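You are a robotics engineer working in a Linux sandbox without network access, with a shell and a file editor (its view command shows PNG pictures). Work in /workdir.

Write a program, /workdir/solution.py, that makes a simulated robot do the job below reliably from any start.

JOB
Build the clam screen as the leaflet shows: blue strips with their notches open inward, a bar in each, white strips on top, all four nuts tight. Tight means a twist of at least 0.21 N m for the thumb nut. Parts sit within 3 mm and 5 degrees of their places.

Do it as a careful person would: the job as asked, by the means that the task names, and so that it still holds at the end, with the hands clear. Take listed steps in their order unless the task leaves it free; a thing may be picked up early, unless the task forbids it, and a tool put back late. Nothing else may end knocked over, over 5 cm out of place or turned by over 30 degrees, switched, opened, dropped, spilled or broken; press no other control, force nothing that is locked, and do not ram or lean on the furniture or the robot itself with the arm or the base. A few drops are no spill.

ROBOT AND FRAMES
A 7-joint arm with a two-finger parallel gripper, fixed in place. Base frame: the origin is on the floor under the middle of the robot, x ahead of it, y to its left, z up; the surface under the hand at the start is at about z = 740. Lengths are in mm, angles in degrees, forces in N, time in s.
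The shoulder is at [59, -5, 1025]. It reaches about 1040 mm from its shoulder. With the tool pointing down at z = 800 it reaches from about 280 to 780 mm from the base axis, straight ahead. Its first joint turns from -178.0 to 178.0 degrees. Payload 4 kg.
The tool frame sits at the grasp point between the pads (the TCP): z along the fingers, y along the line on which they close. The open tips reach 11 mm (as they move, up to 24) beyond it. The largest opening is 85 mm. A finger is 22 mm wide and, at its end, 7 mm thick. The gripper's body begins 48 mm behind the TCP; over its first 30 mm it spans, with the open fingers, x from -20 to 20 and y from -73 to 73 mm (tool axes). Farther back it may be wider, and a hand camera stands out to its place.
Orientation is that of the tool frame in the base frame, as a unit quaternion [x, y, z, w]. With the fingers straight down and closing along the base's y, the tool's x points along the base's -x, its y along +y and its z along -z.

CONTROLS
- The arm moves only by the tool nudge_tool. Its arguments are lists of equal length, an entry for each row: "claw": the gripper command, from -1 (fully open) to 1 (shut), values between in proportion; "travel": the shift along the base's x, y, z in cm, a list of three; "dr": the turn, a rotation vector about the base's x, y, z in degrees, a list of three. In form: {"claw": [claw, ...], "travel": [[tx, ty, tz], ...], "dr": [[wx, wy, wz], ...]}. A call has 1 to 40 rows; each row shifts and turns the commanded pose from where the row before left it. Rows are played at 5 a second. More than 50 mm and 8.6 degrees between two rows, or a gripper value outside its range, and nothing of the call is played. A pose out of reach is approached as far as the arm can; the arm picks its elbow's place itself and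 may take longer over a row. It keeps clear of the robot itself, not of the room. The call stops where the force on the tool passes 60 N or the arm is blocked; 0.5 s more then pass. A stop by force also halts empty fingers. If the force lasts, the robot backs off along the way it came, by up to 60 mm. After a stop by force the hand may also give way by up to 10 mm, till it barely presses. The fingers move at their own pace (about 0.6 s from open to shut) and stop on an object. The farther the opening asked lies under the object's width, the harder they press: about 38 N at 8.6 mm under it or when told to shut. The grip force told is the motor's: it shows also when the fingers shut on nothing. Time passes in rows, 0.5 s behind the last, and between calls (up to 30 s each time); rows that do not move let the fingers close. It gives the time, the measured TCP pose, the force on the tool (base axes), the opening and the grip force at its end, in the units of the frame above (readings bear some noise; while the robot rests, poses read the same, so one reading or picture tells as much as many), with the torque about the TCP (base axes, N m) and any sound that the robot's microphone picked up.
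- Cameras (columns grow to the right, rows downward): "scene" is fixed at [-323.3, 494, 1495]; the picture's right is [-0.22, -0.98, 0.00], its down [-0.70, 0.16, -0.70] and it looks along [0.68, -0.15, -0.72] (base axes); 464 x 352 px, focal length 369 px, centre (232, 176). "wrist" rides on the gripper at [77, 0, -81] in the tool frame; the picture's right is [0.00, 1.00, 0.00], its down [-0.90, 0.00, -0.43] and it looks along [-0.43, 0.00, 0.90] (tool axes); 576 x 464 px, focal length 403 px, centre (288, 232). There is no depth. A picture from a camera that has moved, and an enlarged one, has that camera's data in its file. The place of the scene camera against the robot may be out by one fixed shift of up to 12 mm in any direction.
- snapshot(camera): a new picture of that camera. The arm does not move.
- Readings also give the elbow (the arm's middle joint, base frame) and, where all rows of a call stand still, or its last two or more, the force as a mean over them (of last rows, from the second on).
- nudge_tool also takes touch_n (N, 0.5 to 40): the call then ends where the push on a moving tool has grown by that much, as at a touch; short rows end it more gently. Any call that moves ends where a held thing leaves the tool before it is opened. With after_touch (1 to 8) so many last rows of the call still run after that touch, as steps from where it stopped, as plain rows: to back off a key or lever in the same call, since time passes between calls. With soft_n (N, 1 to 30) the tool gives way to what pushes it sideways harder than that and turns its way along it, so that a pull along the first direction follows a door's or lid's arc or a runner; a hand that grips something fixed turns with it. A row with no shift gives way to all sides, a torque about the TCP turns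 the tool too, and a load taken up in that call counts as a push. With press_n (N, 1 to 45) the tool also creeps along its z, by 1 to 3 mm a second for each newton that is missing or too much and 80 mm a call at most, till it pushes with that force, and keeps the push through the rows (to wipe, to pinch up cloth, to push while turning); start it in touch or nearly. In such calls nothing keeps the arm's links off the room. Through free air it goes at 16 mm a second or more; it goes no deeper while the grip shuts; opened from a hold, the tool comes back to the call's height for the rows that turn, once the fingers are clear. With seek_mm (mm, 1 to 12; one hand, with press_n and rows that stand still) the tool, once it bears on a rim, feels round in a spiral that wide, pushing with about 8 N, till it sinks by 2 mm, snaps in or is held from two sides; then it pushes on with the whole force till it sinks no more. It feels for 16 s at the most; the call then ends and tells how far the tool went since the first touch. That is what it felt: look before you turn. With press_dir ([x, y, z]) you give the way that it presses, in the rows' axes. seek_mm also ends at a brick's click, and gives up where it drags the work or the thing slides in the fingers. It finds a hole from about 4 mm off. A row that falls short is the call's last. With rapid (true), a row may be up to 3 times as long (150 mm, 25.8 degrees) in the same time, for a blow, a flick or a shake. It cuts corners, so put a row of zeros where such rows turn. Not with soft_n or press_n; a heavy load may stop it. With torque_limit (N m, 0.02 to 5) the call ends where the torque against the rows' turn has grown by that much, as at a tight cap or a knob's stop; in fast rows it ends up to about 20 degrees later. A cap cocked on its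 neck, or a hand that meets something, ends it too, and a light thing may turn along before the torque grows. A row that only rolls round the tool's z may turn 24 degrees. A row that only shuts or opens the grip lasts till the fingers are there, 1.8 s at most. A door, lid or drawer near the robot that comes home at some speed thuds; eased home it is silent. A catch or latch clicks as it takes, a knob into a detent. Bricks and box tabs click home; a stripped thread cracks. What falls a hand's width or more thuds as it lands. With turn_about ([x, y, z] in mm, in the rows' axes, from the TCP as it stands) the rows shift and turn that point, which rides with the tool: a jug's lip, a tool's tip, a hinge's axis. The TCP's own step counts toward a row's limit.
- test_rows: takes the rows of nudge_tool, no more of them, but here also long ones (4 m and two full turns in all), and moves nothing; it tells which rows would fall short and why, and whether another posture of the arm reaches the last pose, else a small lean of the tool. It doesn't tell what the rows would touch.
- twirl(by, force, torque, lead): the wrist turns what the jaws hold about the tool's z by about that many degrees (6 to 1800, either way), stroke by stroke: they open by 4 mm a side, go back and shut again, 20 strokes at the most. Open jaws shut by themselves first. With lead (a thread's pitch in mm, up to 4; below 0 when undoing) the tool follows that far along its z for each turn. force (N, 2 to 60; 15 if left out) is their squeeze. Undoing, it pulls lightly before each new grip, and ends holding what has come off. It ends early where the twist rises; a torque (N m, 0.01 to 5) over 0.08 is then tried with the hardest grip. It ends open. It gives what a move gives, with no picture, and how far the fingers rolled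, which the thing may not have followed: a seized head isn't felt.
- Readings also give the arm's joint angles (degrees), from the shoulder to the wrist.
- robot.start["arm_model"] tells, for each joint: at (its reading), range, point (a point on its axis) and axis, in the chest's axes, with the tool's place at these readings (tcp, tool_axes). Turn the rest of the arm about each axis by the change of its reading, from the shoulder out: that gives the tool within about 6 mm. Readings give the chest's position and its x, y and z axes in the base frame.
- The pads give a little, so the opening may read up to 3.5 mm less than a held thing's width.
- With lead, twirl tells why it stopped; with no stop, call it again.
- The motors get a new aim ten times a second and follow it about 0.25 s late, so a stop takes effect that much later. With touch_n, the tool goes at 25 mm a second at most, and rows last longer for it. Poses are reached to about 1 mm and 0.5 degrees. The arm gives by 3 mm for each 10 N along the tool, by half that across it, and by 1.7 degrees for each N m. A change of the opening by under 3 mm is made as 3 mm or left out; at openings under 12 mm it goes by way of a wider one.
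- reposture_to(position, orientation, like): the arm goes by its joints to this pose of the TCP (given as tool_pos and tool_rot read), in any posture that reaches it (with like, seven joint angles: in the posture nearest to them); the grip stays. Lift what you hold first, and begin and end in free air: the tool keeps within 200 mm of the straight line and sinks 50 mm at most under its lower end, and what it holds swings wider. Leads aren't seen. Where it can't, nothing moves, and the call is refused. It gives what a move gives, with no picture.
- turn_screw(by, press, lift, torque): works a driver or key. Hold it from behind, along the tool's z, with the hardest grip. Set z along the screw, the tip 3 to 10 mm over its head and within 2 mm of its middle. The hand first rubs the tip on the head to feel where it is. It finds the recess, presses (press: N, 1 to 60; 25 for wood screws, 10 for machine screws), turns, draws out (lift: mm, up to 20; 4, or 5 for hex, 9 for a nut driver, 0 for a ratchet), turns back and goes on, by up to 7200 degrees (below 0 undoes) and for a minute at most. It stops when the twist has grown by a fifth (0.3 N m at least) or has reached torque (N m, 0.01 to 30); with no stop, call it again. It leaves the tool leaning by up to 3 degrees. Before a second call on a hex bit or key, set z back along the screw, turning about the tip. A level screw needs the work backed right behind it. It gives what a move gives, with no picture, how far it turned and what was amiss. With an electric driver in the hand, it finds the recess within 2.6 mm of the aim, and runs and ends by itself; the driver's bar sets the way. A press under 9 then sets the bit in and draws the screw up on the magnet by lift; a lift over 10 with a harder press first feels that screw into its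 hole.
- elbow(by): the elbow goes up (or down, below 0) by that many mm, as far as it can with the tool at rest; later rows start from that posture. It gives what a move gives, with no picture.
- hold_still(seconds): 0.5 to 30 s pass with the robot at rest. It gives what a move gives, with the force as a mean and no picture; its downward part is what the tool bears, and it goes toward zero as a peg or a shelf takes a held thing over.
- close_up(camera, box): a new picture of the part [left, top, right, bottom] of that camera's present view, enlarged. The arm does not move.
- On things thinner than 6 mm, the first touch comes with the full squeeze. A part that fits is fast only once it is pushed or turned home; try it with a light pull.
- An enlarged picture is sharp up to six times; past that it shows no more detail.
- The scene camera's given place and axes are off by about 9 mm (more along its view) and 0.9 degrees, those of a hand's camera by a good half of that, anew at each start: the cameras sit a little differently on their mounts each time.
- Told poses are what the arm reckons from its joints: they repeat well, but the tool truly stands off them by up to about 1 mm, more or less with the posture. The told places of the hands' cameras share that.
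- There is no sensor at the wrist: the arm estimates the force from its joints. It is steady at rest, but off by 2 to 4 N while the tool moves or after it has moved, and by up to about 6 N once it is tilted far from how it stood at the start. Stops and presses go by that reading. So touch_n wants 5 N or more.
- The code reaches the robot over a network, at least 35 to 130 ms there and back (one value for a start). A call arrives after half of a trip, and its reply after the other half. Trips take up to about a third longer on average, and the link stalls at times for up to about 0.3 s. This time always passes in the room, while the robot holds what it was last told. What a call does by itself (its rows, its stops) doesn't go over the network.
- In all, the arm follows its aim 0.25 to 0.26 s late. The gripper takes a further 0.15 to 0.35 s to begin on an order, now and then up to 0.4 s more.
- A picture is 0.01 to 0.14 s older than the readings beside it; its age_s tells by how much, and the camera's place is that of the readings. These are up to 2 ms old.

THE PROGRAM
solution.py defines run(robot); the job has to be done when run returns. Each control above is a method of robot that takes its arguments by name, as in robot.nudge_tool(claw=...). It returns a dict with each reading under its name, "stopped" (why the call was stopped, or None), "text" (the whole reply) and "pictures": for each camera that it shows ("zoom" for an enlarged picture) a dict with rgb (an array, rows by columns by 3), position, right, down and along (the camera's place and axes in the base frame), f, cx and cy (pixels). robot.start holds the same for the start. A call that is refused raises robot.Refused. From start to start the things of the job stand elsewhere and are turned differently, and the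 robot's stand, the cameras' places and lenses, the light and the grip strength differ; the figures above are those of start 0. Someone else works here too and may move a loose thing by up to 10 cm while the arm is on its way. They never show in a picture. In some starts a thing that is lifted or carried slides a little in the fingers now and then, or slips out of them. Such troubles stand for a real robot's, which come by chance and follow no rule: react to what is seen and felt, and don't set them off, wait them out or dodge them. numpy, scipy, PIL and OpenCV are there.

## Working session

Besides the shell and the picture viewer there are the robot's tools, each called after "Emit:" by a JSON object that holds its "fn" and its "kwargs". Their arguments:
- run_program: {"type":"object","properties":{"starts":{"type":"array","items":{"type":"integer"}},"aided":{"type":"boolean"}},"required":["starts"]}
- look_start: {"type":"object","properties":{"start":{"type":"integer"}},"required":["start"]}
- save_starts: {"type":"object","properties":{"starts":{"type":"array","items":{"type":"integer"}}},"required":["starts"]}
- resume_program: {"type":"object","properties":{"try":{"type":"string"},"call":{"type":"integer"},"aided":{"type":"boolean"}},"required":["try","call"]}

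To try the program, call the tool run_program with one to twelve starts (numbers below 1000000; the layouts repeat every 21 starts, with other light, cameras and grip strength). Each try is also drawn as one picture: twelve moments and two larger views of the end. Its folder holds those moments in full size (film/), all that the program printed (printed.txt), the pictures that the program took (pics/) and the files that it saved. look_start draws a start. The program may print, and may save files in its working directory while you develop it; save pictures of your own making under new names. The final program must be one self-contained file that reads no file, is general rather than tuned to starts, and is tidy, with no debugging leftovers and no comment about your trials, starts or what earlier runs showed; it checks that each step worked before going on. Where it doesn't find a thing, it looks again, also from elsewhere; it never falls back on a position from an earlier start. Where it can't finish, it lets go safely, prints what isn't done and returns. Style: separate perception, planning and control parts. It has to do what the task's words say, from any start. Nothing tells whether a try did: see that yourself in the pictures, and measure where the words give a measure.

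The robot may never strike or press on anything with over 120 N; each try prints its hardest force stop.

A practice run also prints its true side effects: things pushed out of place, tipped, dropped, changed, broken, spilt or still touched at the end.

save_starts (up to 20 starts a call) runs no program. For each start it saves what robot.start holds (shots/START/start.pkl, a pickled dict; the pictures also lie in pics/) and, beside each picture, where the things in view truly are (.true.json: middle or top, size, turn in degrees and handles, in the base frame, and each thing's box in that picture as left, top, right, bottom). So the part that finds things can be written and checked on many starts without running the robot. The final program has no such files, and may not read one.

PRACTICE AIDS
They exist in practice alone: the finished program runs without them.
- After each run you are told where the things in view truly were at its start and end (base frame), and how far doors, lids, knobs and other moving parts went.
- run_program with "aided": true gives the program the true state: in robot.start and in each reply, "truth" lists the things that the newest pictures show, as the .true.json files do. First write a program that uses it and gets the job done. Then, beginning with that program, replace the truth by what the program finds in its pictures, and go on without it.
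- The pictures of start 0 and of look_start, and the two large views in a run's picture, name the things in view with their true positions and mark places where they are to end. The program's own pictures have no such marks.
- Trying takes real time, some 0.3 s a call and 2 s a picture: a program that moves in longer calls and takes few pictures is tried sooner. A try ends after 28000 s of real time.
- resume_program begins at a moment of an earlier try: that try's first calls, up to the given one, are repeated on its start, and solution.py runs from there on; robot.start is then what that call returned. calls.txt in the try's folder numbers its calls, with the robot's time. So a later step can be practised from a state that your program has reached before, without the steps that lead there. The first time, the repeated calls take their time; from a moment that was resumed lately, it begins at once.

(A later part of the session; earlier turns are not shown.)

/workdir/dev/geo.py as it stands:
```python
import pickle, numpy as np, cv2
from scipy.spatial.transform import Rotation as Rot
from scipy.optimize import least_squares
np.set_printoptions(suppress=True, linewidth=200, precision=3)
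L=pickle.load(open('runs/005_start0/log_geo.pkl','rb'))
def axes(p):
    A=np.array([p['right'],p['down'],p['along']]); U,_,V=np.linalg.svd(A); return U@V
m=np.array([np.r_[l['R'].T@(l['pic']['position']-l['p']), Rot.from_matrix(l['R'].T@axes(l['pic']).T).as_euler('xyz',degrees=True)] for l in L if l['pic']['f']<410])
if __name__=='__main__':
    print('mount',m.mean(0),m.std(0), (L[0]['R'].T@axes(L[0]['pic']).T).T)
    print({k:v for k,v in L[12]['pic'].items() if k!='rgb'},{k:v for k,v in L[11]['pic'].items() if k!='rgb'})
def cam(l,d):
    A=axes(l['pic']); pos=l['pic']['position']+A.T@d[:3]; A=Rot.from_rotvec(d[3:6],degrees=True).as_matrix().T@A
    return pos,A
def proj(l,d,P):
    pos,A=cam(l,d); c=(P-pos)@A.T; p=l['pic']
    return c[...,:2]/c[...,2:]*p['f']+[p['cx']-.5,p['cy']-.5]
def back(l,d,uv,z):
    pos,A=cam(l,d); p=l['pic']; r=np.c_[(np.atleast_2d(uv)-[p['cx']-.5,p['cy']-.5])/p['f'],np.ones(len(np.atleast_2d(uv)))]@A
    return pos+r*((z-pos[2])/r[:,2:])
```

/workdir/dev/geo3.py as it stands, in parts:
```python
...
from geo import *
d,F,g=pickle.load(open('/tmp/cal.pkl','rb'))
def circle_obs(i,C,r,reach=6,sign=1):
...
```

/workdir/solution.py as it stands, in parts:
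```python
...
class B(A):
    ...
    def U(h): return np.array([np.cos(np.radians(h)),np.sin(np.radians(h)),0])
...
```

View /tmp/m.png

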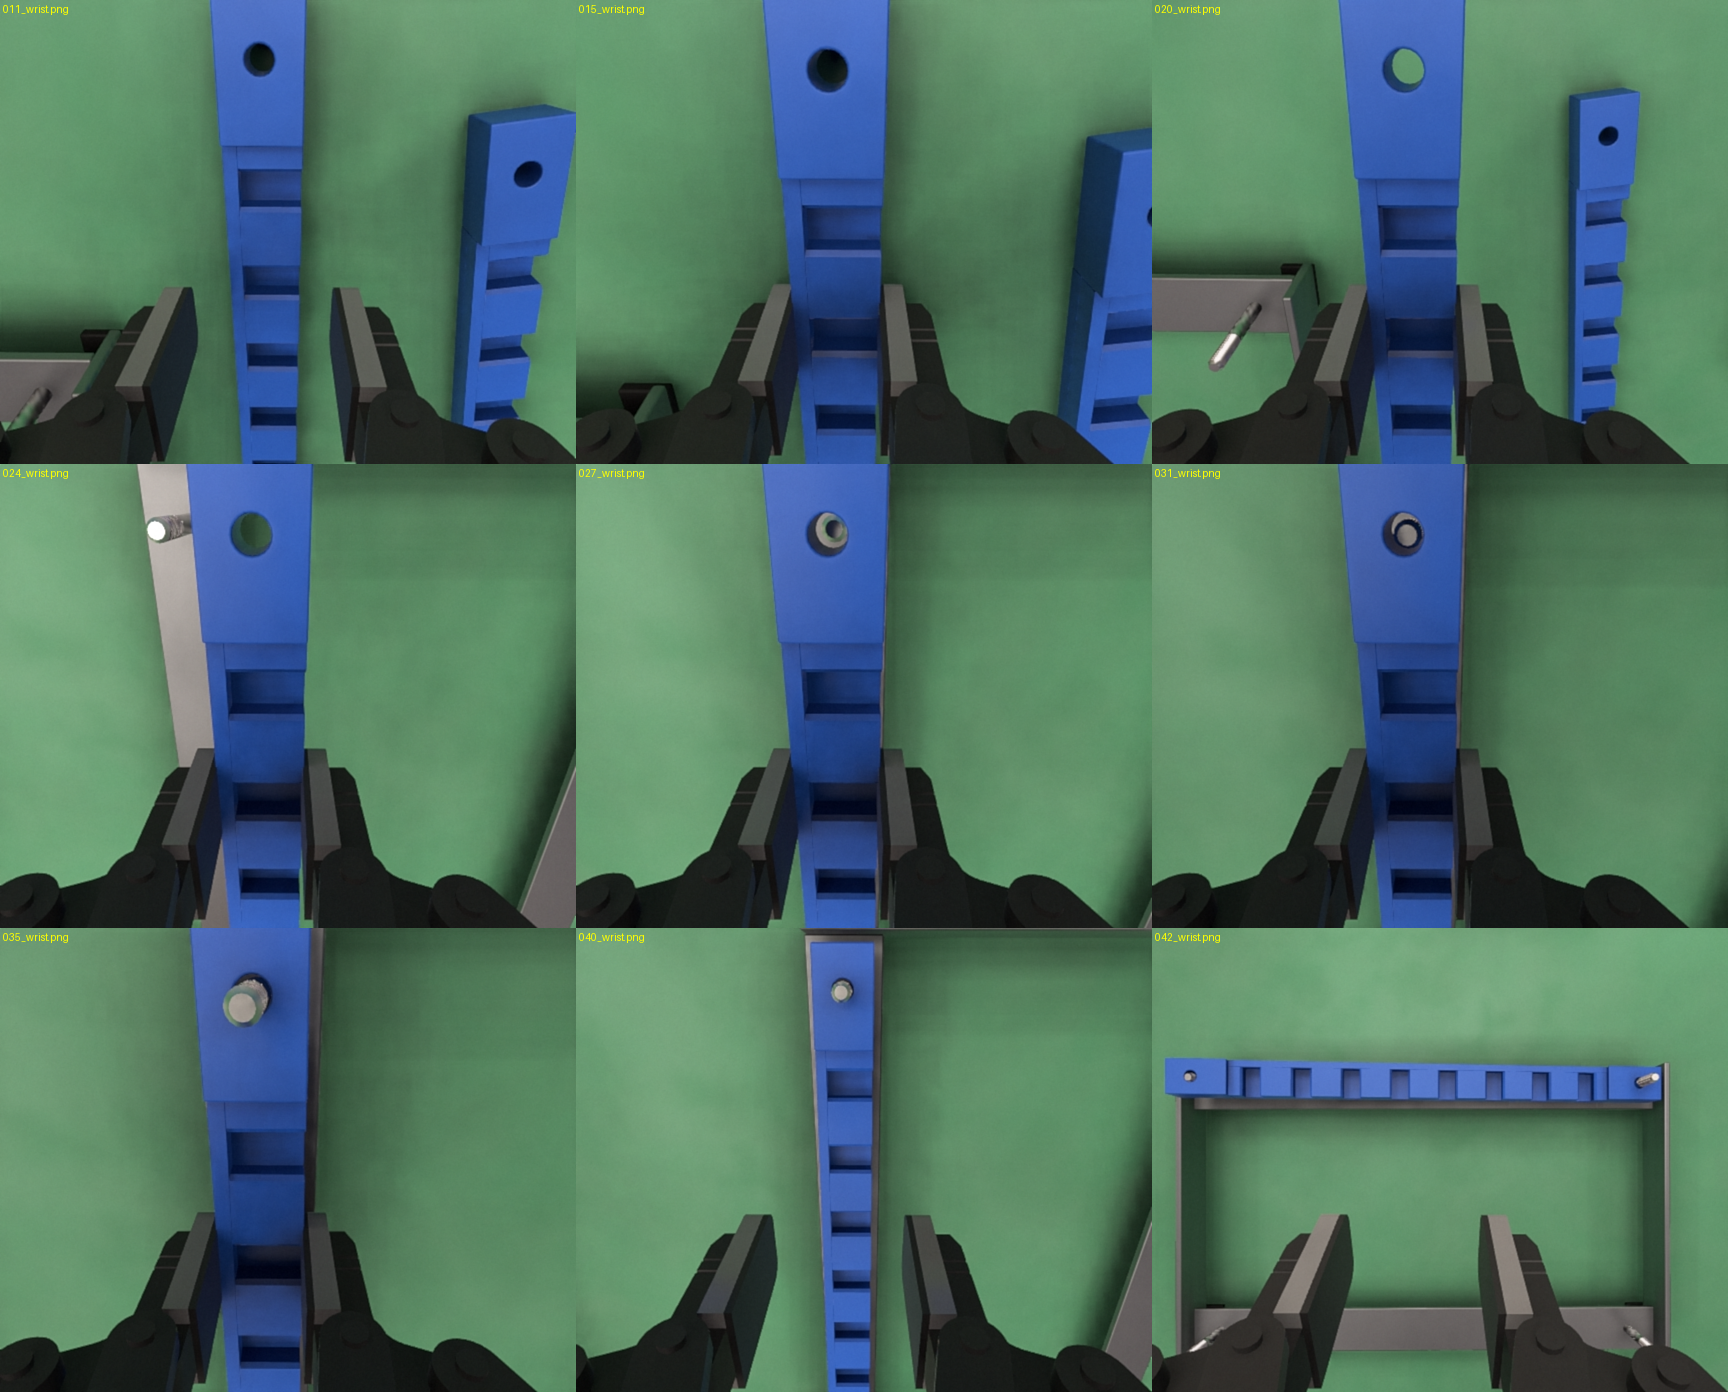

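View /tmp/m2.png

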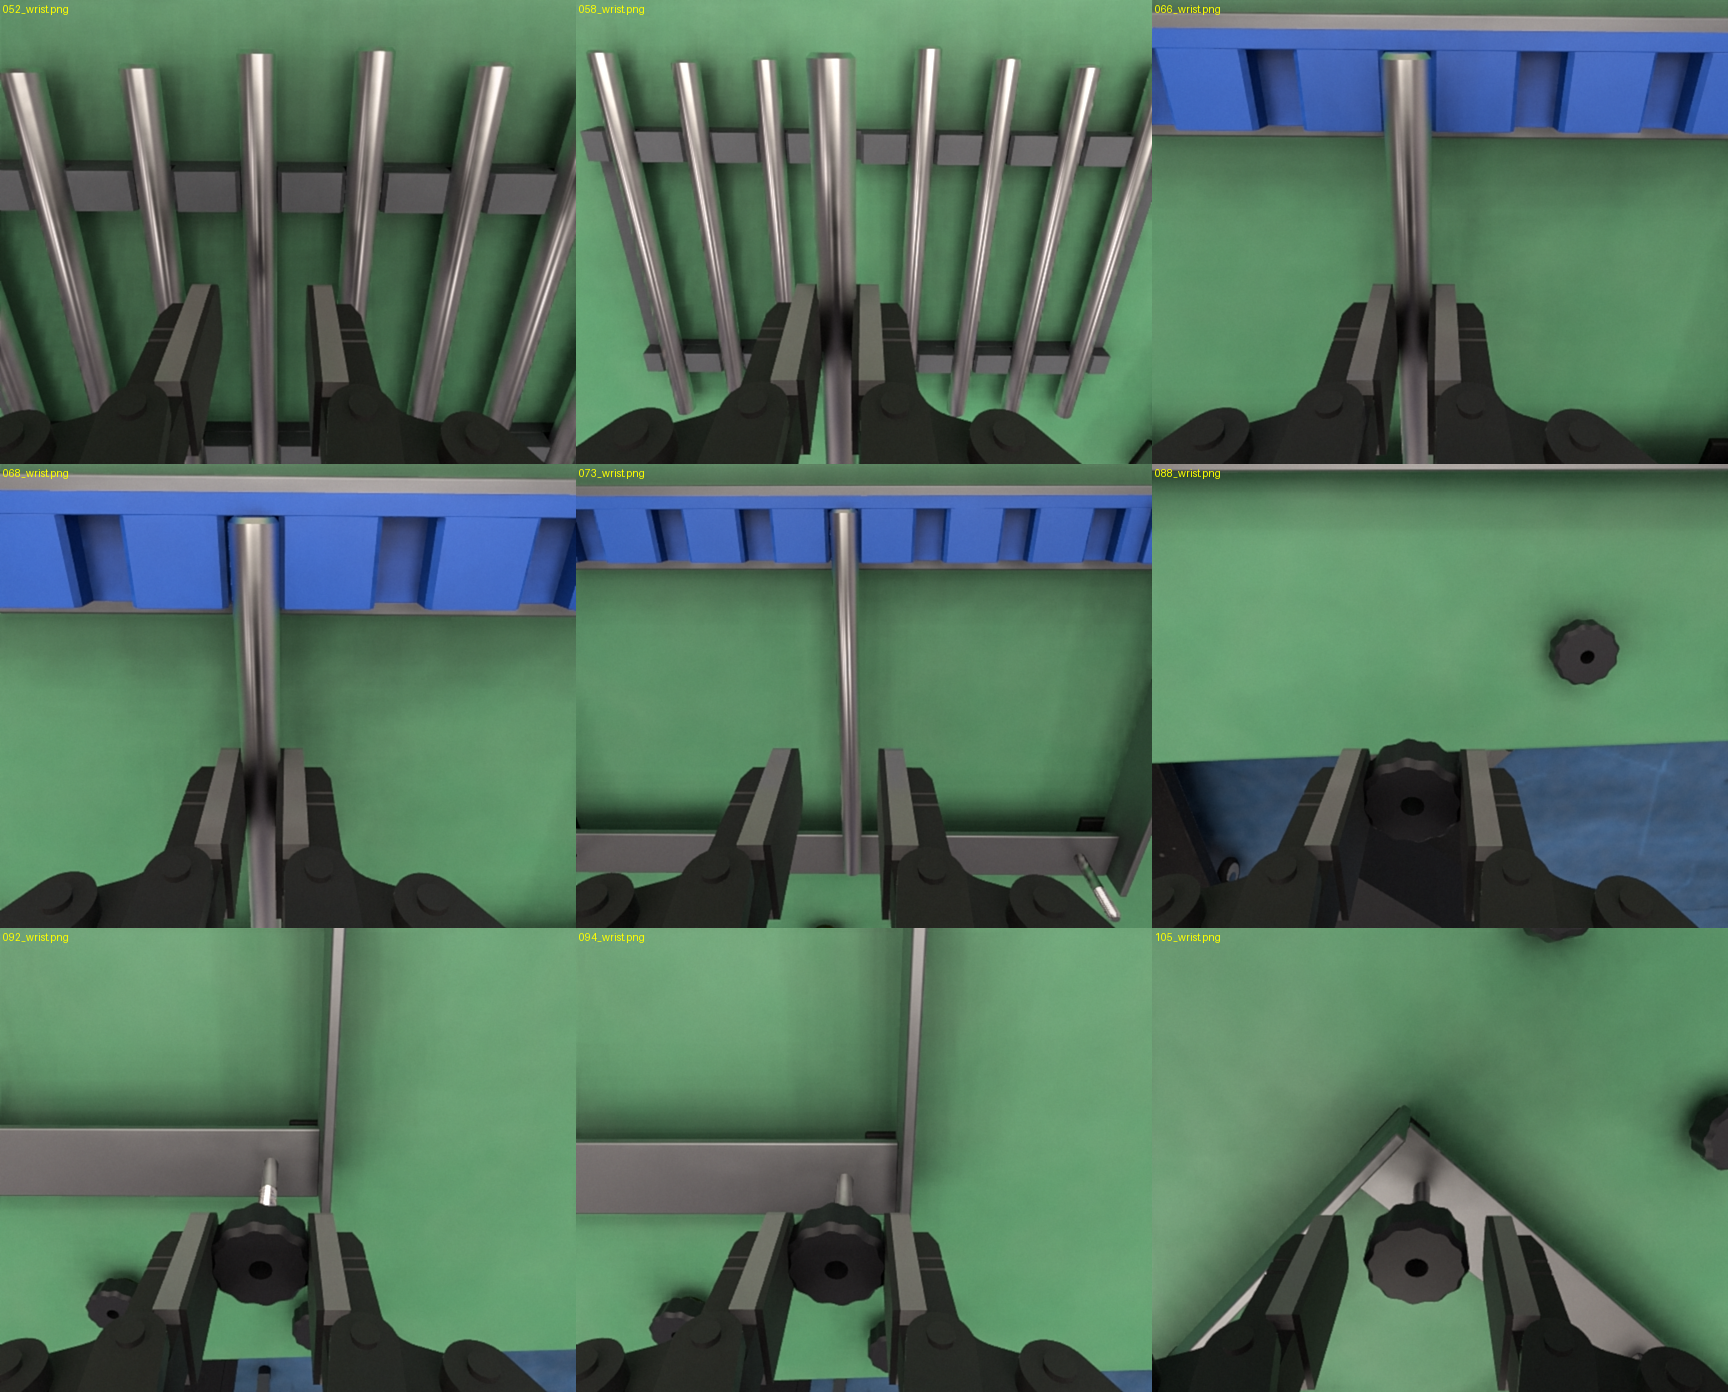

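```bash
cd /workdir; cat > dev/geo4.py <<'EOF'
import sys; sys.path.insert(0,'dev')
from geo import *
import geo
d0,F0,g0=pickle.load(open('/tmp/cal.pkl','rb'))
def proj(l,d,P):
    A=axes(l['pic'])@Rot.from_rotvec(d[6:9],degrees=True).as_matrix().T
    pos=l['pic']['position']+A.T@d[:3]; A=Rot.from_rotvec(d[3:6],degrees=True).as_matrix().T@A
    c=(P-pos)@A.T; p=l['pic']; x=c[...,:2]/c[...,2:]
    x=x*(1+d[9]*1e-2+d[10]*1e-2*(x**2).sum(-1,keepdims=True))
    return x*p['f']+[p['cx']-.5,p['cy']-.5]
def W(F,P):
    a=np.radians(F[2]); c,s=np.cos(a),np.sin(a); P=np.array(P,float)
    return np.stack([F[0]+c*P[...,0]-s*P[...,1],F[1]+s*P[...,0]+c*P[...,1],P[...,2]],-1)
def edges(g):
    E=[]; t=np.linspace(-125,125,40)
    for s in(-1,1):
        E.append((np.c_[t,s*g[0]+0*t,g[2]+0*t],(0,-s,0))); E.append((np.c_[t,s*g[1]+0*t,g[2]+0*t],(0,s,0)))
    t=np.linspace(-60,60,20)
    for s in(-1,1):
        E.append((np.c_[s*g[3]+0*t,t,g[5]+0*t],(-s,0,0))); E.append((np.c_[s*g[4]+0*t,t,g[5]+0*t],(s,0,0)))
    return np.concatenate([e[0] for e in E]),np.concatenate([np.tile(e[1],(len(e[0]),1)) for e in E]),np.concatenate([[k]*len(e[0]) for k,e in enumerate(E)])
def find(im,a,n,reach):
    s=np.arange(-reach-1,reach+1.01,.25); q=(a[:,None]+n[:,None]*s[None,:,None]).astype(np.float32)
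    pr=cv2.remap(im,q[...,0],q[...,1],cv2.INTER_LINEAR); gr=pr[:,8:]-pr[:,:-8]; k=gr.argmax(1)
    kk=np.clip(k,1,gr.shape[1]-2); ar=np.arange(len(k)); y0,y1,y2=gr[ar,kk-1],gr[ar,kk],gr[ar,kk+1]
    off=s[4:-4][kk]+.25*.5*(y0-y2)/np.minimum(y0-2*y1+y2,-1e-9)
    return a+n*off[:,None],(k>0)&(k<gr.shape[1]-1),gr.max(1)
use=[0,1,2,3,4,5,6,7,8,9,10,11,13,15,17,19,21,30,37]
holes={'A':([513.99,143.69,755.3],3.6,[26,27,0,1,2,30],1),'B':([724.39,336.99,755.7],3.6,[29,6,2,30,10],1),'S':([468.97,207.85,797.5],2.0,[12,14,16],-1)}
CH={'norm':lambda a:((a[...,1]-(a[...,0]+a[...,2])/2)/(a.sum(2)+12)*3,.08),'lin':lambda a:(a[...,1]-(a[...,0]+a[...,2])/2,6),'red':lambda a:(1.0*a[...,1]-1.5*a[...,0],10),'R':lambda a:(-a[...,0],10)}
ang=np.radians(np.arange(0,360,15)); U=np.c_[np.cos(ang),np.sin(ang),0*ang]
for name,ch in CH.items():
  for free in ((),(6,7,8),(6,7,8,9,10)):
    d=np.r_[d0,np.zeros(5)]; F=F0; g=g0; H=np.array([h[0]+[h[1]] for h in holes.values()])
    for it in range(3):
        P,N,K=edges(g); M=[]
        for i in use:
            im,thr=ch(L[i]['pic']['rgb'].astype(np.float32)); im=cv2.GaussianBlur(im,(0,0),.7)
            a=proj(L[i],d,W(F,P)); T=np.c_[-N[:,1],N[:,0],N[:,2]]
            t=proj(L[i],d,W(F,P+T))-a; n=np.c_[-t[:,1],t[:,0]]/np.linalg.norm(t,axis=1)[:,None]
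            n*=np.sign(((proj(L[i],d,W(F,P+N))-a)*n).sum(1))[:,None]
            m,ok,st=find(im,a,n,2.5); ok&=(st>thr)&(a[:,0]>8)&(a[:,0]<568)&(a[:,1]>8)&(a[:,1]<290)
            M.append((i,ok,m,n))
        C=[]
        for k,(h,hh) in enumerate(zip(H,holes.values())):
            for i in hh[2]:
                a=proj(L[i],d,h[:3]+h[3]*U); n=a-proj(L[i],d,h[:3]); n/=np.linalg.norm(n,axis=1)[:,None]
                m,ok,st=find(cv2.GaussianBlur(hh[3]*L[i]['pic']['rgb'][...,2].astype(np.float32),(0,0),.7),a,n,2.5 if hh[3]>0 else 4); C.append((k,i,ok&(st>8),m,n))
        fr=list(range(6))+list(free)
        def un(x):
            dd=d.copy(); dd[fr]=x[:len(fr)]; x=x[len(fr):]; return dd,x[:3],x[3:9],x[9:].reshape(-1,4)
        def res(x):
            dd,FF,gg,HH=un(x); Pw=W(FF,edges(gg)[0])
            return np.concatenate([((proj(L[i],dd,Pw[ok])-m[ok])*n[ok]).sum(1) for i,ok,m,n in M]+[((proj(L[i],dd,HH[k,:3]+HH[k,3]*U[ok])-m[ok])*n[ok]).sum(1) for k,i,ok,m,n in C]+[dd[6:9]/.3])
        r=least_squares(res,np.r_[d[fr],F,g,H.ravel()],loss='soft_l1',f_scale=.4); d,F,g,H=un(r.x)
    a=np.radians(F[2]); q=H[2,:2]-F[:2]
    print(name,d.round(2),F.round(2),g.round(2),'res',np.median(abs(r.fun)).round(3),len(r.fun),'stud',(q@[np.cos(a),np.sin(a)]).round(2),(q@[-np.sin(a),np.cos(a)]).round(2),H[:,2].round(2),np.linalg.norm(H[0,:2]-H[1,:2]).round(2))
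EOF
python3 dev/geo4.py
```

```text
norm [ 7.07  1.06 12.22 -0.21  0.04 -0.25  0.    0.    0.    0.    0.  ] [436.01 370.93 -47.84] [ 69.86 100.36 758.74 162.   166.   773.31] res 0.25 2171 stud 143.03 -84.99 [755.41 755.79 797.58] 285.72
norm [ 6.95  0.92 12.03 -0.23  0.05 -0.21  0.08 -0.    0.07  0.    0.  ] [436.05 371.36 -47.81] [ 69.94 100.48 758.52 162.11 166.09 773.24] res 0.232 2171 stud 143.1 -85.24 [755.4  755.85 797.49] 285.76
norm [ 6.91  0.98 12.85 -0.22  0.05 -0.21  0.08  0.01  0.07 -0.34  0.11] [435.97 371.36 -47.8 ] [ 70.03 100.6  758.31 162.12 166.06 773.39] res 0.234 2169 stud 143.12 -85.23 [755.28 756.04 797.45] 285.67
lin [ 7.07  1.12 12.23 -0.2   0.04 -0.24  0.    0.    0.    0.    0.  ] [435.96 370.9  -47.84] [ 69.92 100.15 759.27 162.02 165.97 773.52] res 0.246 2171 stud 143.04 -84.93 [755.42 755.83 797.66] 285.72
lin [ 6.98  0.86 12.03 -0.25  0.04 -0.21  0.1  -0.02  0.06  0.    0.  ] [436.1  371.41 -47.83] [ 70.01 100.28 759.05 162.16 166.09 773.41] res 0.215 2170 stud 143.13 -85.22 [755.34 755.9  797.44] 285.77
lin [ 6.94  0.91 12.91 -0.24  0.05 -0.21  0.1  -0.01  0.06 -0.38  0.14] [436.04 371.43 -47.82] [ 70.1  100.41 758.83 162.16 166.07 773.56] res 0.221 2167 stud 143.15 -85.23 [755.2  756.13 797.39] 285.68
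red [ 7.06  1.13 12.19 -0.2   0.04 -0.24  0.    0.    0.    0.    0.  ] [436.03 371.01 -47.84] [ 70.18  99.95 759.21 162.3  165.6  773.57] res 0.233 2173 stud 143.07 -85.07 [755.45 755.86 797.69] 285.73
red [ 6.98  0.89 12.   -0.24  0.04 -0.21  0.1  -0.02  0.06  0.    0.  ] [436.19 371.52 -47.83] [ 70.27 100.07 759.04 162.42 165.73 773.47] res 0.214 2172 stud 143.16 -85.35 [755.37 755.98 797.49] 285.78
red [ 6.95  0.9  12.65 -0.24  0.05 -0.21  0.1  -0.01  0.05 -0.27  0.04] [436.15 371.54 -47.83] [ 70.34 100.17 758.86 162.44 165.71 773.57] res 0.211 2171 stud 143.17 -85.36 [755.27 756.15 797.42] 285.7
R [ 7.07  1.06 12.23 -0.21  0.04 -0.24  0.    0.    0.    0.    0.  ] [436.1  371.03 -47.84] [ 70.27  99.77 759.01 162.46 165.43 773.29] res 0.228 2166 stud 143.05 -85.13 [755.43 755.79 797.59] 285.72
R [ 6.98  0.89 12.04 -0.24  0.04 -0.21  0.09 -0.    0.06  0.    0.  ] [436.14 371.49 -47.83] [ 70.37  99.91 758.79 162.57 165.56 773.23] res 0.219 2166 stud 143.15 -85.35 [755.38 755.83 797.47] 285.79
R [ 6.93  0.91 12.94 -0.24  0.05 -0.21  0.09  0.01  0.05 -0.34 -0.03] [436.1  371.51 -47.82] [ 70.43 100.   758.63 162.58 165.54 773.36] res 0.211 2165 stud 143.16 -85.36 [755.21 756.11 797.37] 285.67
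```

```bash
cd /workdir; python3 - <<'EOF'
import sys; sys.path.insert(0,'dev')
from geo import *
import json
d,F,g=pickle.load(open('/tmp/cal.pkl','rb'))
u=np.array([np.cos(np.radians(56)),np.sin(np.radians(56)),0]); v=np.array([-u[1],u[0],0]); c=np.array([200.5,645,0])
for name,i,px,z in (('rail far top',34,[305,60],751),('rail far bot',34,[305,86],751),('rail near',34,[300,256],751),('rail near',34,[300,273],751),('left end',34,[65,60],751),('right end',34,[545,63],751),('cross',34,[85,150],744),('cross',34,[100,150],744)):
    P=back(L[i],d,px,z)[0]-c; print(name,(P@u).round(1),(P@v).round(1))
# finger tip
Mr=Rot.from_euler('xyz',[-25.5,0,90],degrees=True).as_matrix(); Mp=np.array([77,0,-80.9])
for i,px in ((40,[222,285]),(40,[303,285]),(8,[80,314]),(8,[431,316])):
    l=L[i]; R=axes(l['pic']).T@Mr.T; p=l['pic']['position']-R@Mp; pos,A=cam(l,d)
    r=R.T@(np.r_[(np.array(px)-[287.5,231.5])/402.7,1]@A); o=R.T@(pos-p); print(l['w'],o+r*(11-o[0])/r[0])
def box(t,s=None):
    a=np.radians(t['yaw']); R=np.array([[np.cos(a),-np.sin(a)],[np.sin(a),np.cos(a)]]); return np.array(t['centre'][:2]),R,np.array(t['size'][:2])/2
def dist(P,b): q=np.abs((P-b[0])@b[1])-b[2]; return np.linalg.norm(np.maximum(q,0),axis=-1)
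for i in range(20):
    T=json.load(open(f'shots/{i}/pics/000_scene.true.json'))['things']; out=[]
    for t in T:
        if 'strip' in t['name']:
            b=box(t); r=[]
            for s in (-78,78):
                P=b[0]+np.array([[s-11,0],[s+11,0]])@b[1].T
                r.append(min((int(dist(P,box(o)).min()),o['name'][:2]) for o in T if o is not t))
            out.append(t['name'][:2]+':'+'/'.join(f'{a}{n}' for a,n in r))
        if 'nut' in t['name']: out.append('nut:%d'%min(dist(np.array(t['centre'][:2]),box(o)) for o in T if o is not t))
    print(i,*out)
EOF
```

```text
rail far top 61.9 0.2
rail far bot 49.6 0.0
rail near -50.5 1.2
rail near -62.8 1.1
left end 61.9 120.3
right end 60.4 -120.3
cross 14.5 123.8
cross 14.5 115.3
21.9 [ 11.    -10.275  20.667]
21.9 [11.    11.418 20.825]
85.2 [ 11.    -42.345   7.903]
85.2 [11.    41.537  7.673]
0 no:55sc/55sc cl:106no/81no no:89no/68no cl:137no/118cl nut:49 nut:49 nut:61
1 no:53no/37no cl:49no/57no no:48no/31no cl:104cl/95cl nut:54 nut:43 nut:43
2 no:44no/54sc cl:73no/48no no:46no/54cl cl:104cl/121cl nut:72 nut:144 nut:72
3 no:35no/43no cl:37no/50no no:32no/36cl cl:126cl/98cl nut:121 nut:48 nut:35
4 no:43no/56no cl:34no/28no no:34cl/29cl cl:89cl/73cl nut:73 nut:60 nut:78
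5 no:37no/45no cl:46no/43no no:36no/43cl cl:90cl/144cl nut:55 nut:74 nut:55
6 no:70no/34sc cl:35no/35no no:35cl/35cl cl:52cl/63cl nut:77 nut:45 nut:58
7 no:36no/39no cl:41no/38no no:36no/38cl cl:194cl/153cl nut:38 nut:34 nut:36
8 no:33no/41no cl:52no/87cl no:32no/40no cl:105cl/167cl nut:59 nut:57 nut:61
9 no:76no/84sc cl:51no/43no no:50cl/41cl cl:134cl/99cl nut:52 nut:40 nut:62
10 no:38no/32sc cl:45no/70no no:38no/38no cl:157cl/106cl nut:57 nut:53 nut:41
11 no:47sc/36no cl:71no/82no no:55no/42no cl:85cl/87cl nut:62 nut:47 nut:75
12 no:76sc/56cl cl:63cl/41cl no:102cl/89cl cl:37cl/59cl nut:64 nut:35 nut:66
13 no:94cl/45sc cl:90no/61no no:55cl/71cl cl:103no/78no nut:48 nut:34 nut:147
14 no:58no/75no cl:33no/42no no:31cl/39cl cl:104cl/167cl nut:47 nut:44 nut:42
15 no:38no/38no cl:45no/34no no:38no/32cl cl:134cl/70cl nut:40 nut:51 nut:51
16 no:51sc/35sc cl:32no/32no no:32cl/32cl cl:161cl/81cl nut:66 nut:61 nut:114
17 no:57no/42sc cl:40no/56no no:39cl/45no cl:149cl/76cl nut:45 nut:84 nut:48
18 no:43no/43no cl:77no/78cl no:43no/43no cl:53cl/126cl nut:65 nut:42 nut:46
19 no:33no/35no cl:35no/46no no:33no/36no cl:80cl/156cl nut:95 nut:72 nut:44
```

```bash
cd /workdir && ls -la . dev runs shots | head -100 && cat dev/base.py
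```

```text
.:
total 36
drwxr-xr-x  7 agent agent 4096 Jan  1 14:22 .
drwxr-xr-x 22 root  root  4096 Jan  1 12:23 ..
drwxr-xr-x  2 agent agent 4096 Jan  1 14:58 dev
drwxr-xr-x  2 agent agent 4096 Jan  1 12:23 pics
drwxr-xr-x  6 agent agent 4096 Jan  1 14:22 runs
drwxr-xr-x 29 agent agent 4096 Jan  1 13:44 shots
-rw-r--r--  1 agent agent 6033 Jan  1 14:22 solution.py
drwxr-xr-x  3 agent agent 4096 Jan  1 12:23 start0

dev:
total 36
drwxr-xr-x 2 agent agent 4096 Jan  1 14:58 .
drwxr-xr-x 7 agent agent 4096 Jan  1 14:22 ..
-rw-r--r-- 1 agent agent 3742 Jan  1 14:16 base.py
-rw-r--r-- 1 agent agent  298 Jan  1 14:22 dump.py
-rw-r--r-- 1 agent agent 1172 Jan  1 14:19 geo.py
-rw-r--r-- 1 agent agent 2984 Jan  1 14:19 geo2.py
-rw-r--r-- 1 agent agent 3043 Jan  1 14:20 geo3.py
-rw-r--r-- 1 agent agent 3906 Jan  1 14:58 geo4.py
-rw-r--r-- 1 agent agent  482 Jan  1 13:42 mont.py

runs:
total 24
drwxr-xr-x 6 agent agent 4096 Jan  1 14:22 .
drwxr-xr-x 7 agent agent 4096 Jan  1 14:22 ..
drwxr-xr-x 4 agent agent 4096 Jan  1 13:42 002_start0
drwxr-xr-x 4 agent agent 4096 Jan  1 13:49 004_start0
drwxr-xr-x 4 agent agent 4096 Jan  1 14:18 005_start0
drwxr-xr-x 4 agent agent 4096 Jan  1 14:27 006_start0

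shots:
total 116
drwxr-xr-x 29 agent agent 4096 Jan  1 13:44 .
drwxr-xr-x  7 agent agent 4096 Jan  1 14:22 ..
drwxr-xr-x  3 agent agent 4096 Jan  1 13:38 0
drwxr-xr-x  3 agent agent 4096 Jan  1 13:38 1
drwxr-xr-x  3 agent agent 4096 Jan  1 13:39 10
drwxr-xr-x  3 agent agent 4096 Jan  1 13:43 1006
drwxr-xr-x  3 agent agent 4096 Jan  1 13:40 11
drwxr-xr-x  3 agent agent 4096 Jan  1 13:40 12
drwxr-xr-x  3 agent agent 4096 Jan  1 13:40 13
drwxr-xr-x  3 agent agent 4096 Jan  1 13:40 14
drwxr-xr-x  3 agent agent 4096 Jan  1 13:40 15
drwxr-xr-x  3 agent agent 4096 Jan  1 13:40 16
drwxr-xr-x  3 agent agent 4096 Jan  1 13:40 17
drwxr-xr-x  3 agent agent 4096 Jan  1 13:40 18
drwxr-xr-x  3 agent agent 4096 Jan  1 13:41 19
drwxr-xr-x  3 agent agent 4096 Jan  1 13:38 2
drwxr-xr-x  3 agent agent 4096 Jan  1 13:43 2027
drwxr-xr-x  3 agent agent 4096 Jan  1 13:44 21
drwxr-xr-x  3 agent agent 4096 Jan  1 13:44 22
drwxr-xr-x  3 agent agent 4096 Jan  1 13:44 27
drwxr-xr-x  3 agent agent 4096 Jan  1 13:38 3
drwxr-xr-x  3 agent agent 4096 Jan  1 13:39 4
drwxr-xr-x  3 agent agent 4096 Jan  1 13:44 42
drwxr-xr-x  3 agent agent 4096 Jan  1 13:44 48
drwxr-xr-x  3 agent agent 4096 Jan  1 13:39 5
drwxr-xr-x  3 agent agent 4096 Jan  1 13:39 6
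drwxr-xr-x  3 agent agent 4096 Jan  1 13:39 7
drwxr-xr-x  3 agent agent 4096 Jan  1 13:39 8
drwxr-xr-x  3 agent agent 4096 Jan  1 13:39 9
import numpy as np, time, pickle
from scipy.spatial.transform import Rotation as Rot
from PIL import Image
np.set_printoptions(suppress=True, linewidth=200)
def down(yaw,tilt=0):
    """tool pointing down, camera side (tool x) toward heading yaw; tilt>0: fingers point toward +x"""
    c,s=np.cos(np.radians(yaw)),np.sin(np.radians(yaw))
    return np.array([[c,s,0],[s,-c,0],[0,0,-1.]])@Rot.from_euler('y',tilt,degrees=True).as_matrix()
class A:
    def __init__(s,robot):
        s.r=robot; s.last=robot.start; s.claw=-1; s.log=[]
        s.upd(s.last); s.sync()
    def sync(s): s.cp=s.p.copy(); s.cR=s.R.copy()
    def upd(s,o):
        s.last=o
        s.p=np.array(o['tool_pos'],float); s.R=Rot.from_quat(o['tool_rot']).as_matrix()
        return o
    def show(s,tag=''):
        o=s.last
        print(tag,'t',o['time'],'cmd',np.round(s.cp,1),'err',np.round(s.p-s.cp,1),np.round(Rot.from_matrix(s.R@s.cR.T).as_rotvec(degrees=True),2),o['stopped'],o['joint angles'],o['wrist_force'],o['wrist_torque'],o['width'])
    def go(s,p,R=None,step=45,rest=0,tag='go',**kw):
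        R=s.cR if R is None else R
        d=np.array(p,float)-s.cp; w=Rot.from_matrix(R@s.cR.T).as_rotvec(degrees=True)
        n=int(max(1,np.ceil(np.linalg.norm(d)/step),np.ceil(np.linalg.norm(w)/8)))
        o=s.r.nudge_tool(claw=[s.claw]*(n+rest),travel=[list(d/n/10)]*n+[[0,0,0]]*rest,dr=[list(w/n)]*n+[[0,0,0]]*rest,**kw)
        s.cp=np.array(p,float); s.cR=R
        s.upd(o); s.show(tag)
        if o['stopped']: print(o['text']); s.sync()
        return o
    def repo(s,p,R,like=None):
        kw={} if like is None else dict(like=list(like))
        o=s.upd(s.r.reposture_to(position=list(map(float,p)),orientation=list(Rot.from_matrix(R).as_quat()),**kw)); s.cp=np.array(p,float); s.cR=R; s.show('repo'); return o
    def hold(s,t=0.5):
        s.upd(s.r.hold_still(seconds=t)); s.show('hold')
    def grip(s,w):
        s.claw=float(np.clip(1-2*w/85,-1,1))
        o=s.upd(s.r.nudge_tool(claw=[s.claw],travel=[[0,0,0]],dr=[[0,0,0]]))
        print('grip',w,o['width'],o['grasp_force']); return o
    def snap(s,tag,box=None):
        o=s.r.snapshot(camera='wrist') if box is None else s.r.close_up(camera='wrist',box=box)
        p=list(o['pictures'].values())[0]
        s.log.append(dict(tag=tag,pic=p,p=s.p,R=s.R,cp=s.cp,cR=s.cR,q=s.last['joint angles'],w=s.last['width'])); return p
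    def save(s,name): pickle.dump(s.log,open(name,'wb'))
SH=np.array([60.,0.])
def wrap(a): return (a+180)%360-180
def azim(p): return np.degrees(np.arctan2(p[1]-SH[1],p[0]-SH[0]))
class B(A):
    def home(s):
        az=azim(s.p); rel=0
        r=np.hypot(*(s.p[:2]-SH))
        s.repo(s.p,down(az),[az,30,0,90,0,60,0]); s.h=az; s.rel=0; s.t=0
    def to(s,p,h=None,t=None,rest=0,tag='to',step=45,**kw):
        p=np.array(p,float); h=s.h if h is None else h; t=s.t if t is None else t
        rel=wrap(h-azim(p)); h0=azim(s.cp)+s.rel; h1=azim(p)+rel
        n=int(max(1,np.ceil(np.linalg.norm(p-s.cp)/step),np.ceil(np.hypot(h1-h0,t-s.t)/8)))
        tr=[];dr=[];R=s.cR
        for k in range(1,n+1):
            Rn=down(h0+(h1-h0)*k/n,s.t+(t-s.t)*k/n); dr.append(list(Rot.from_matrix(Rn@R.T).as_rotvec(degrees=True))); R=Rn
            tr.append(list((p-s.cp)/n/10))
        tr+=[[0,0,0]]*rest; dr+=[[0,0,0]]*rest
        for i in range(0,len(tr),40):
            o=s.upd(s.r.nudge_tool(claw=[s.claw]*len(tr[i:i+40]),travel=tr[i:i+40],dr=dr[i:i+40],**kw))
        s.cp=p; s.cR=R; s.h=h1; s.rel=rel; s.t=t; s.show(tag)
        if o['stopped'] or 'commanded pose is now' in o['text']:
            print(o['text'].split('\n')[-1]); s.sync()
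        elif np.linalg.norm(s.p-s.cp)>5 and not kw:
            print(o['text']); raise RuntimeError('short')
        return o
```

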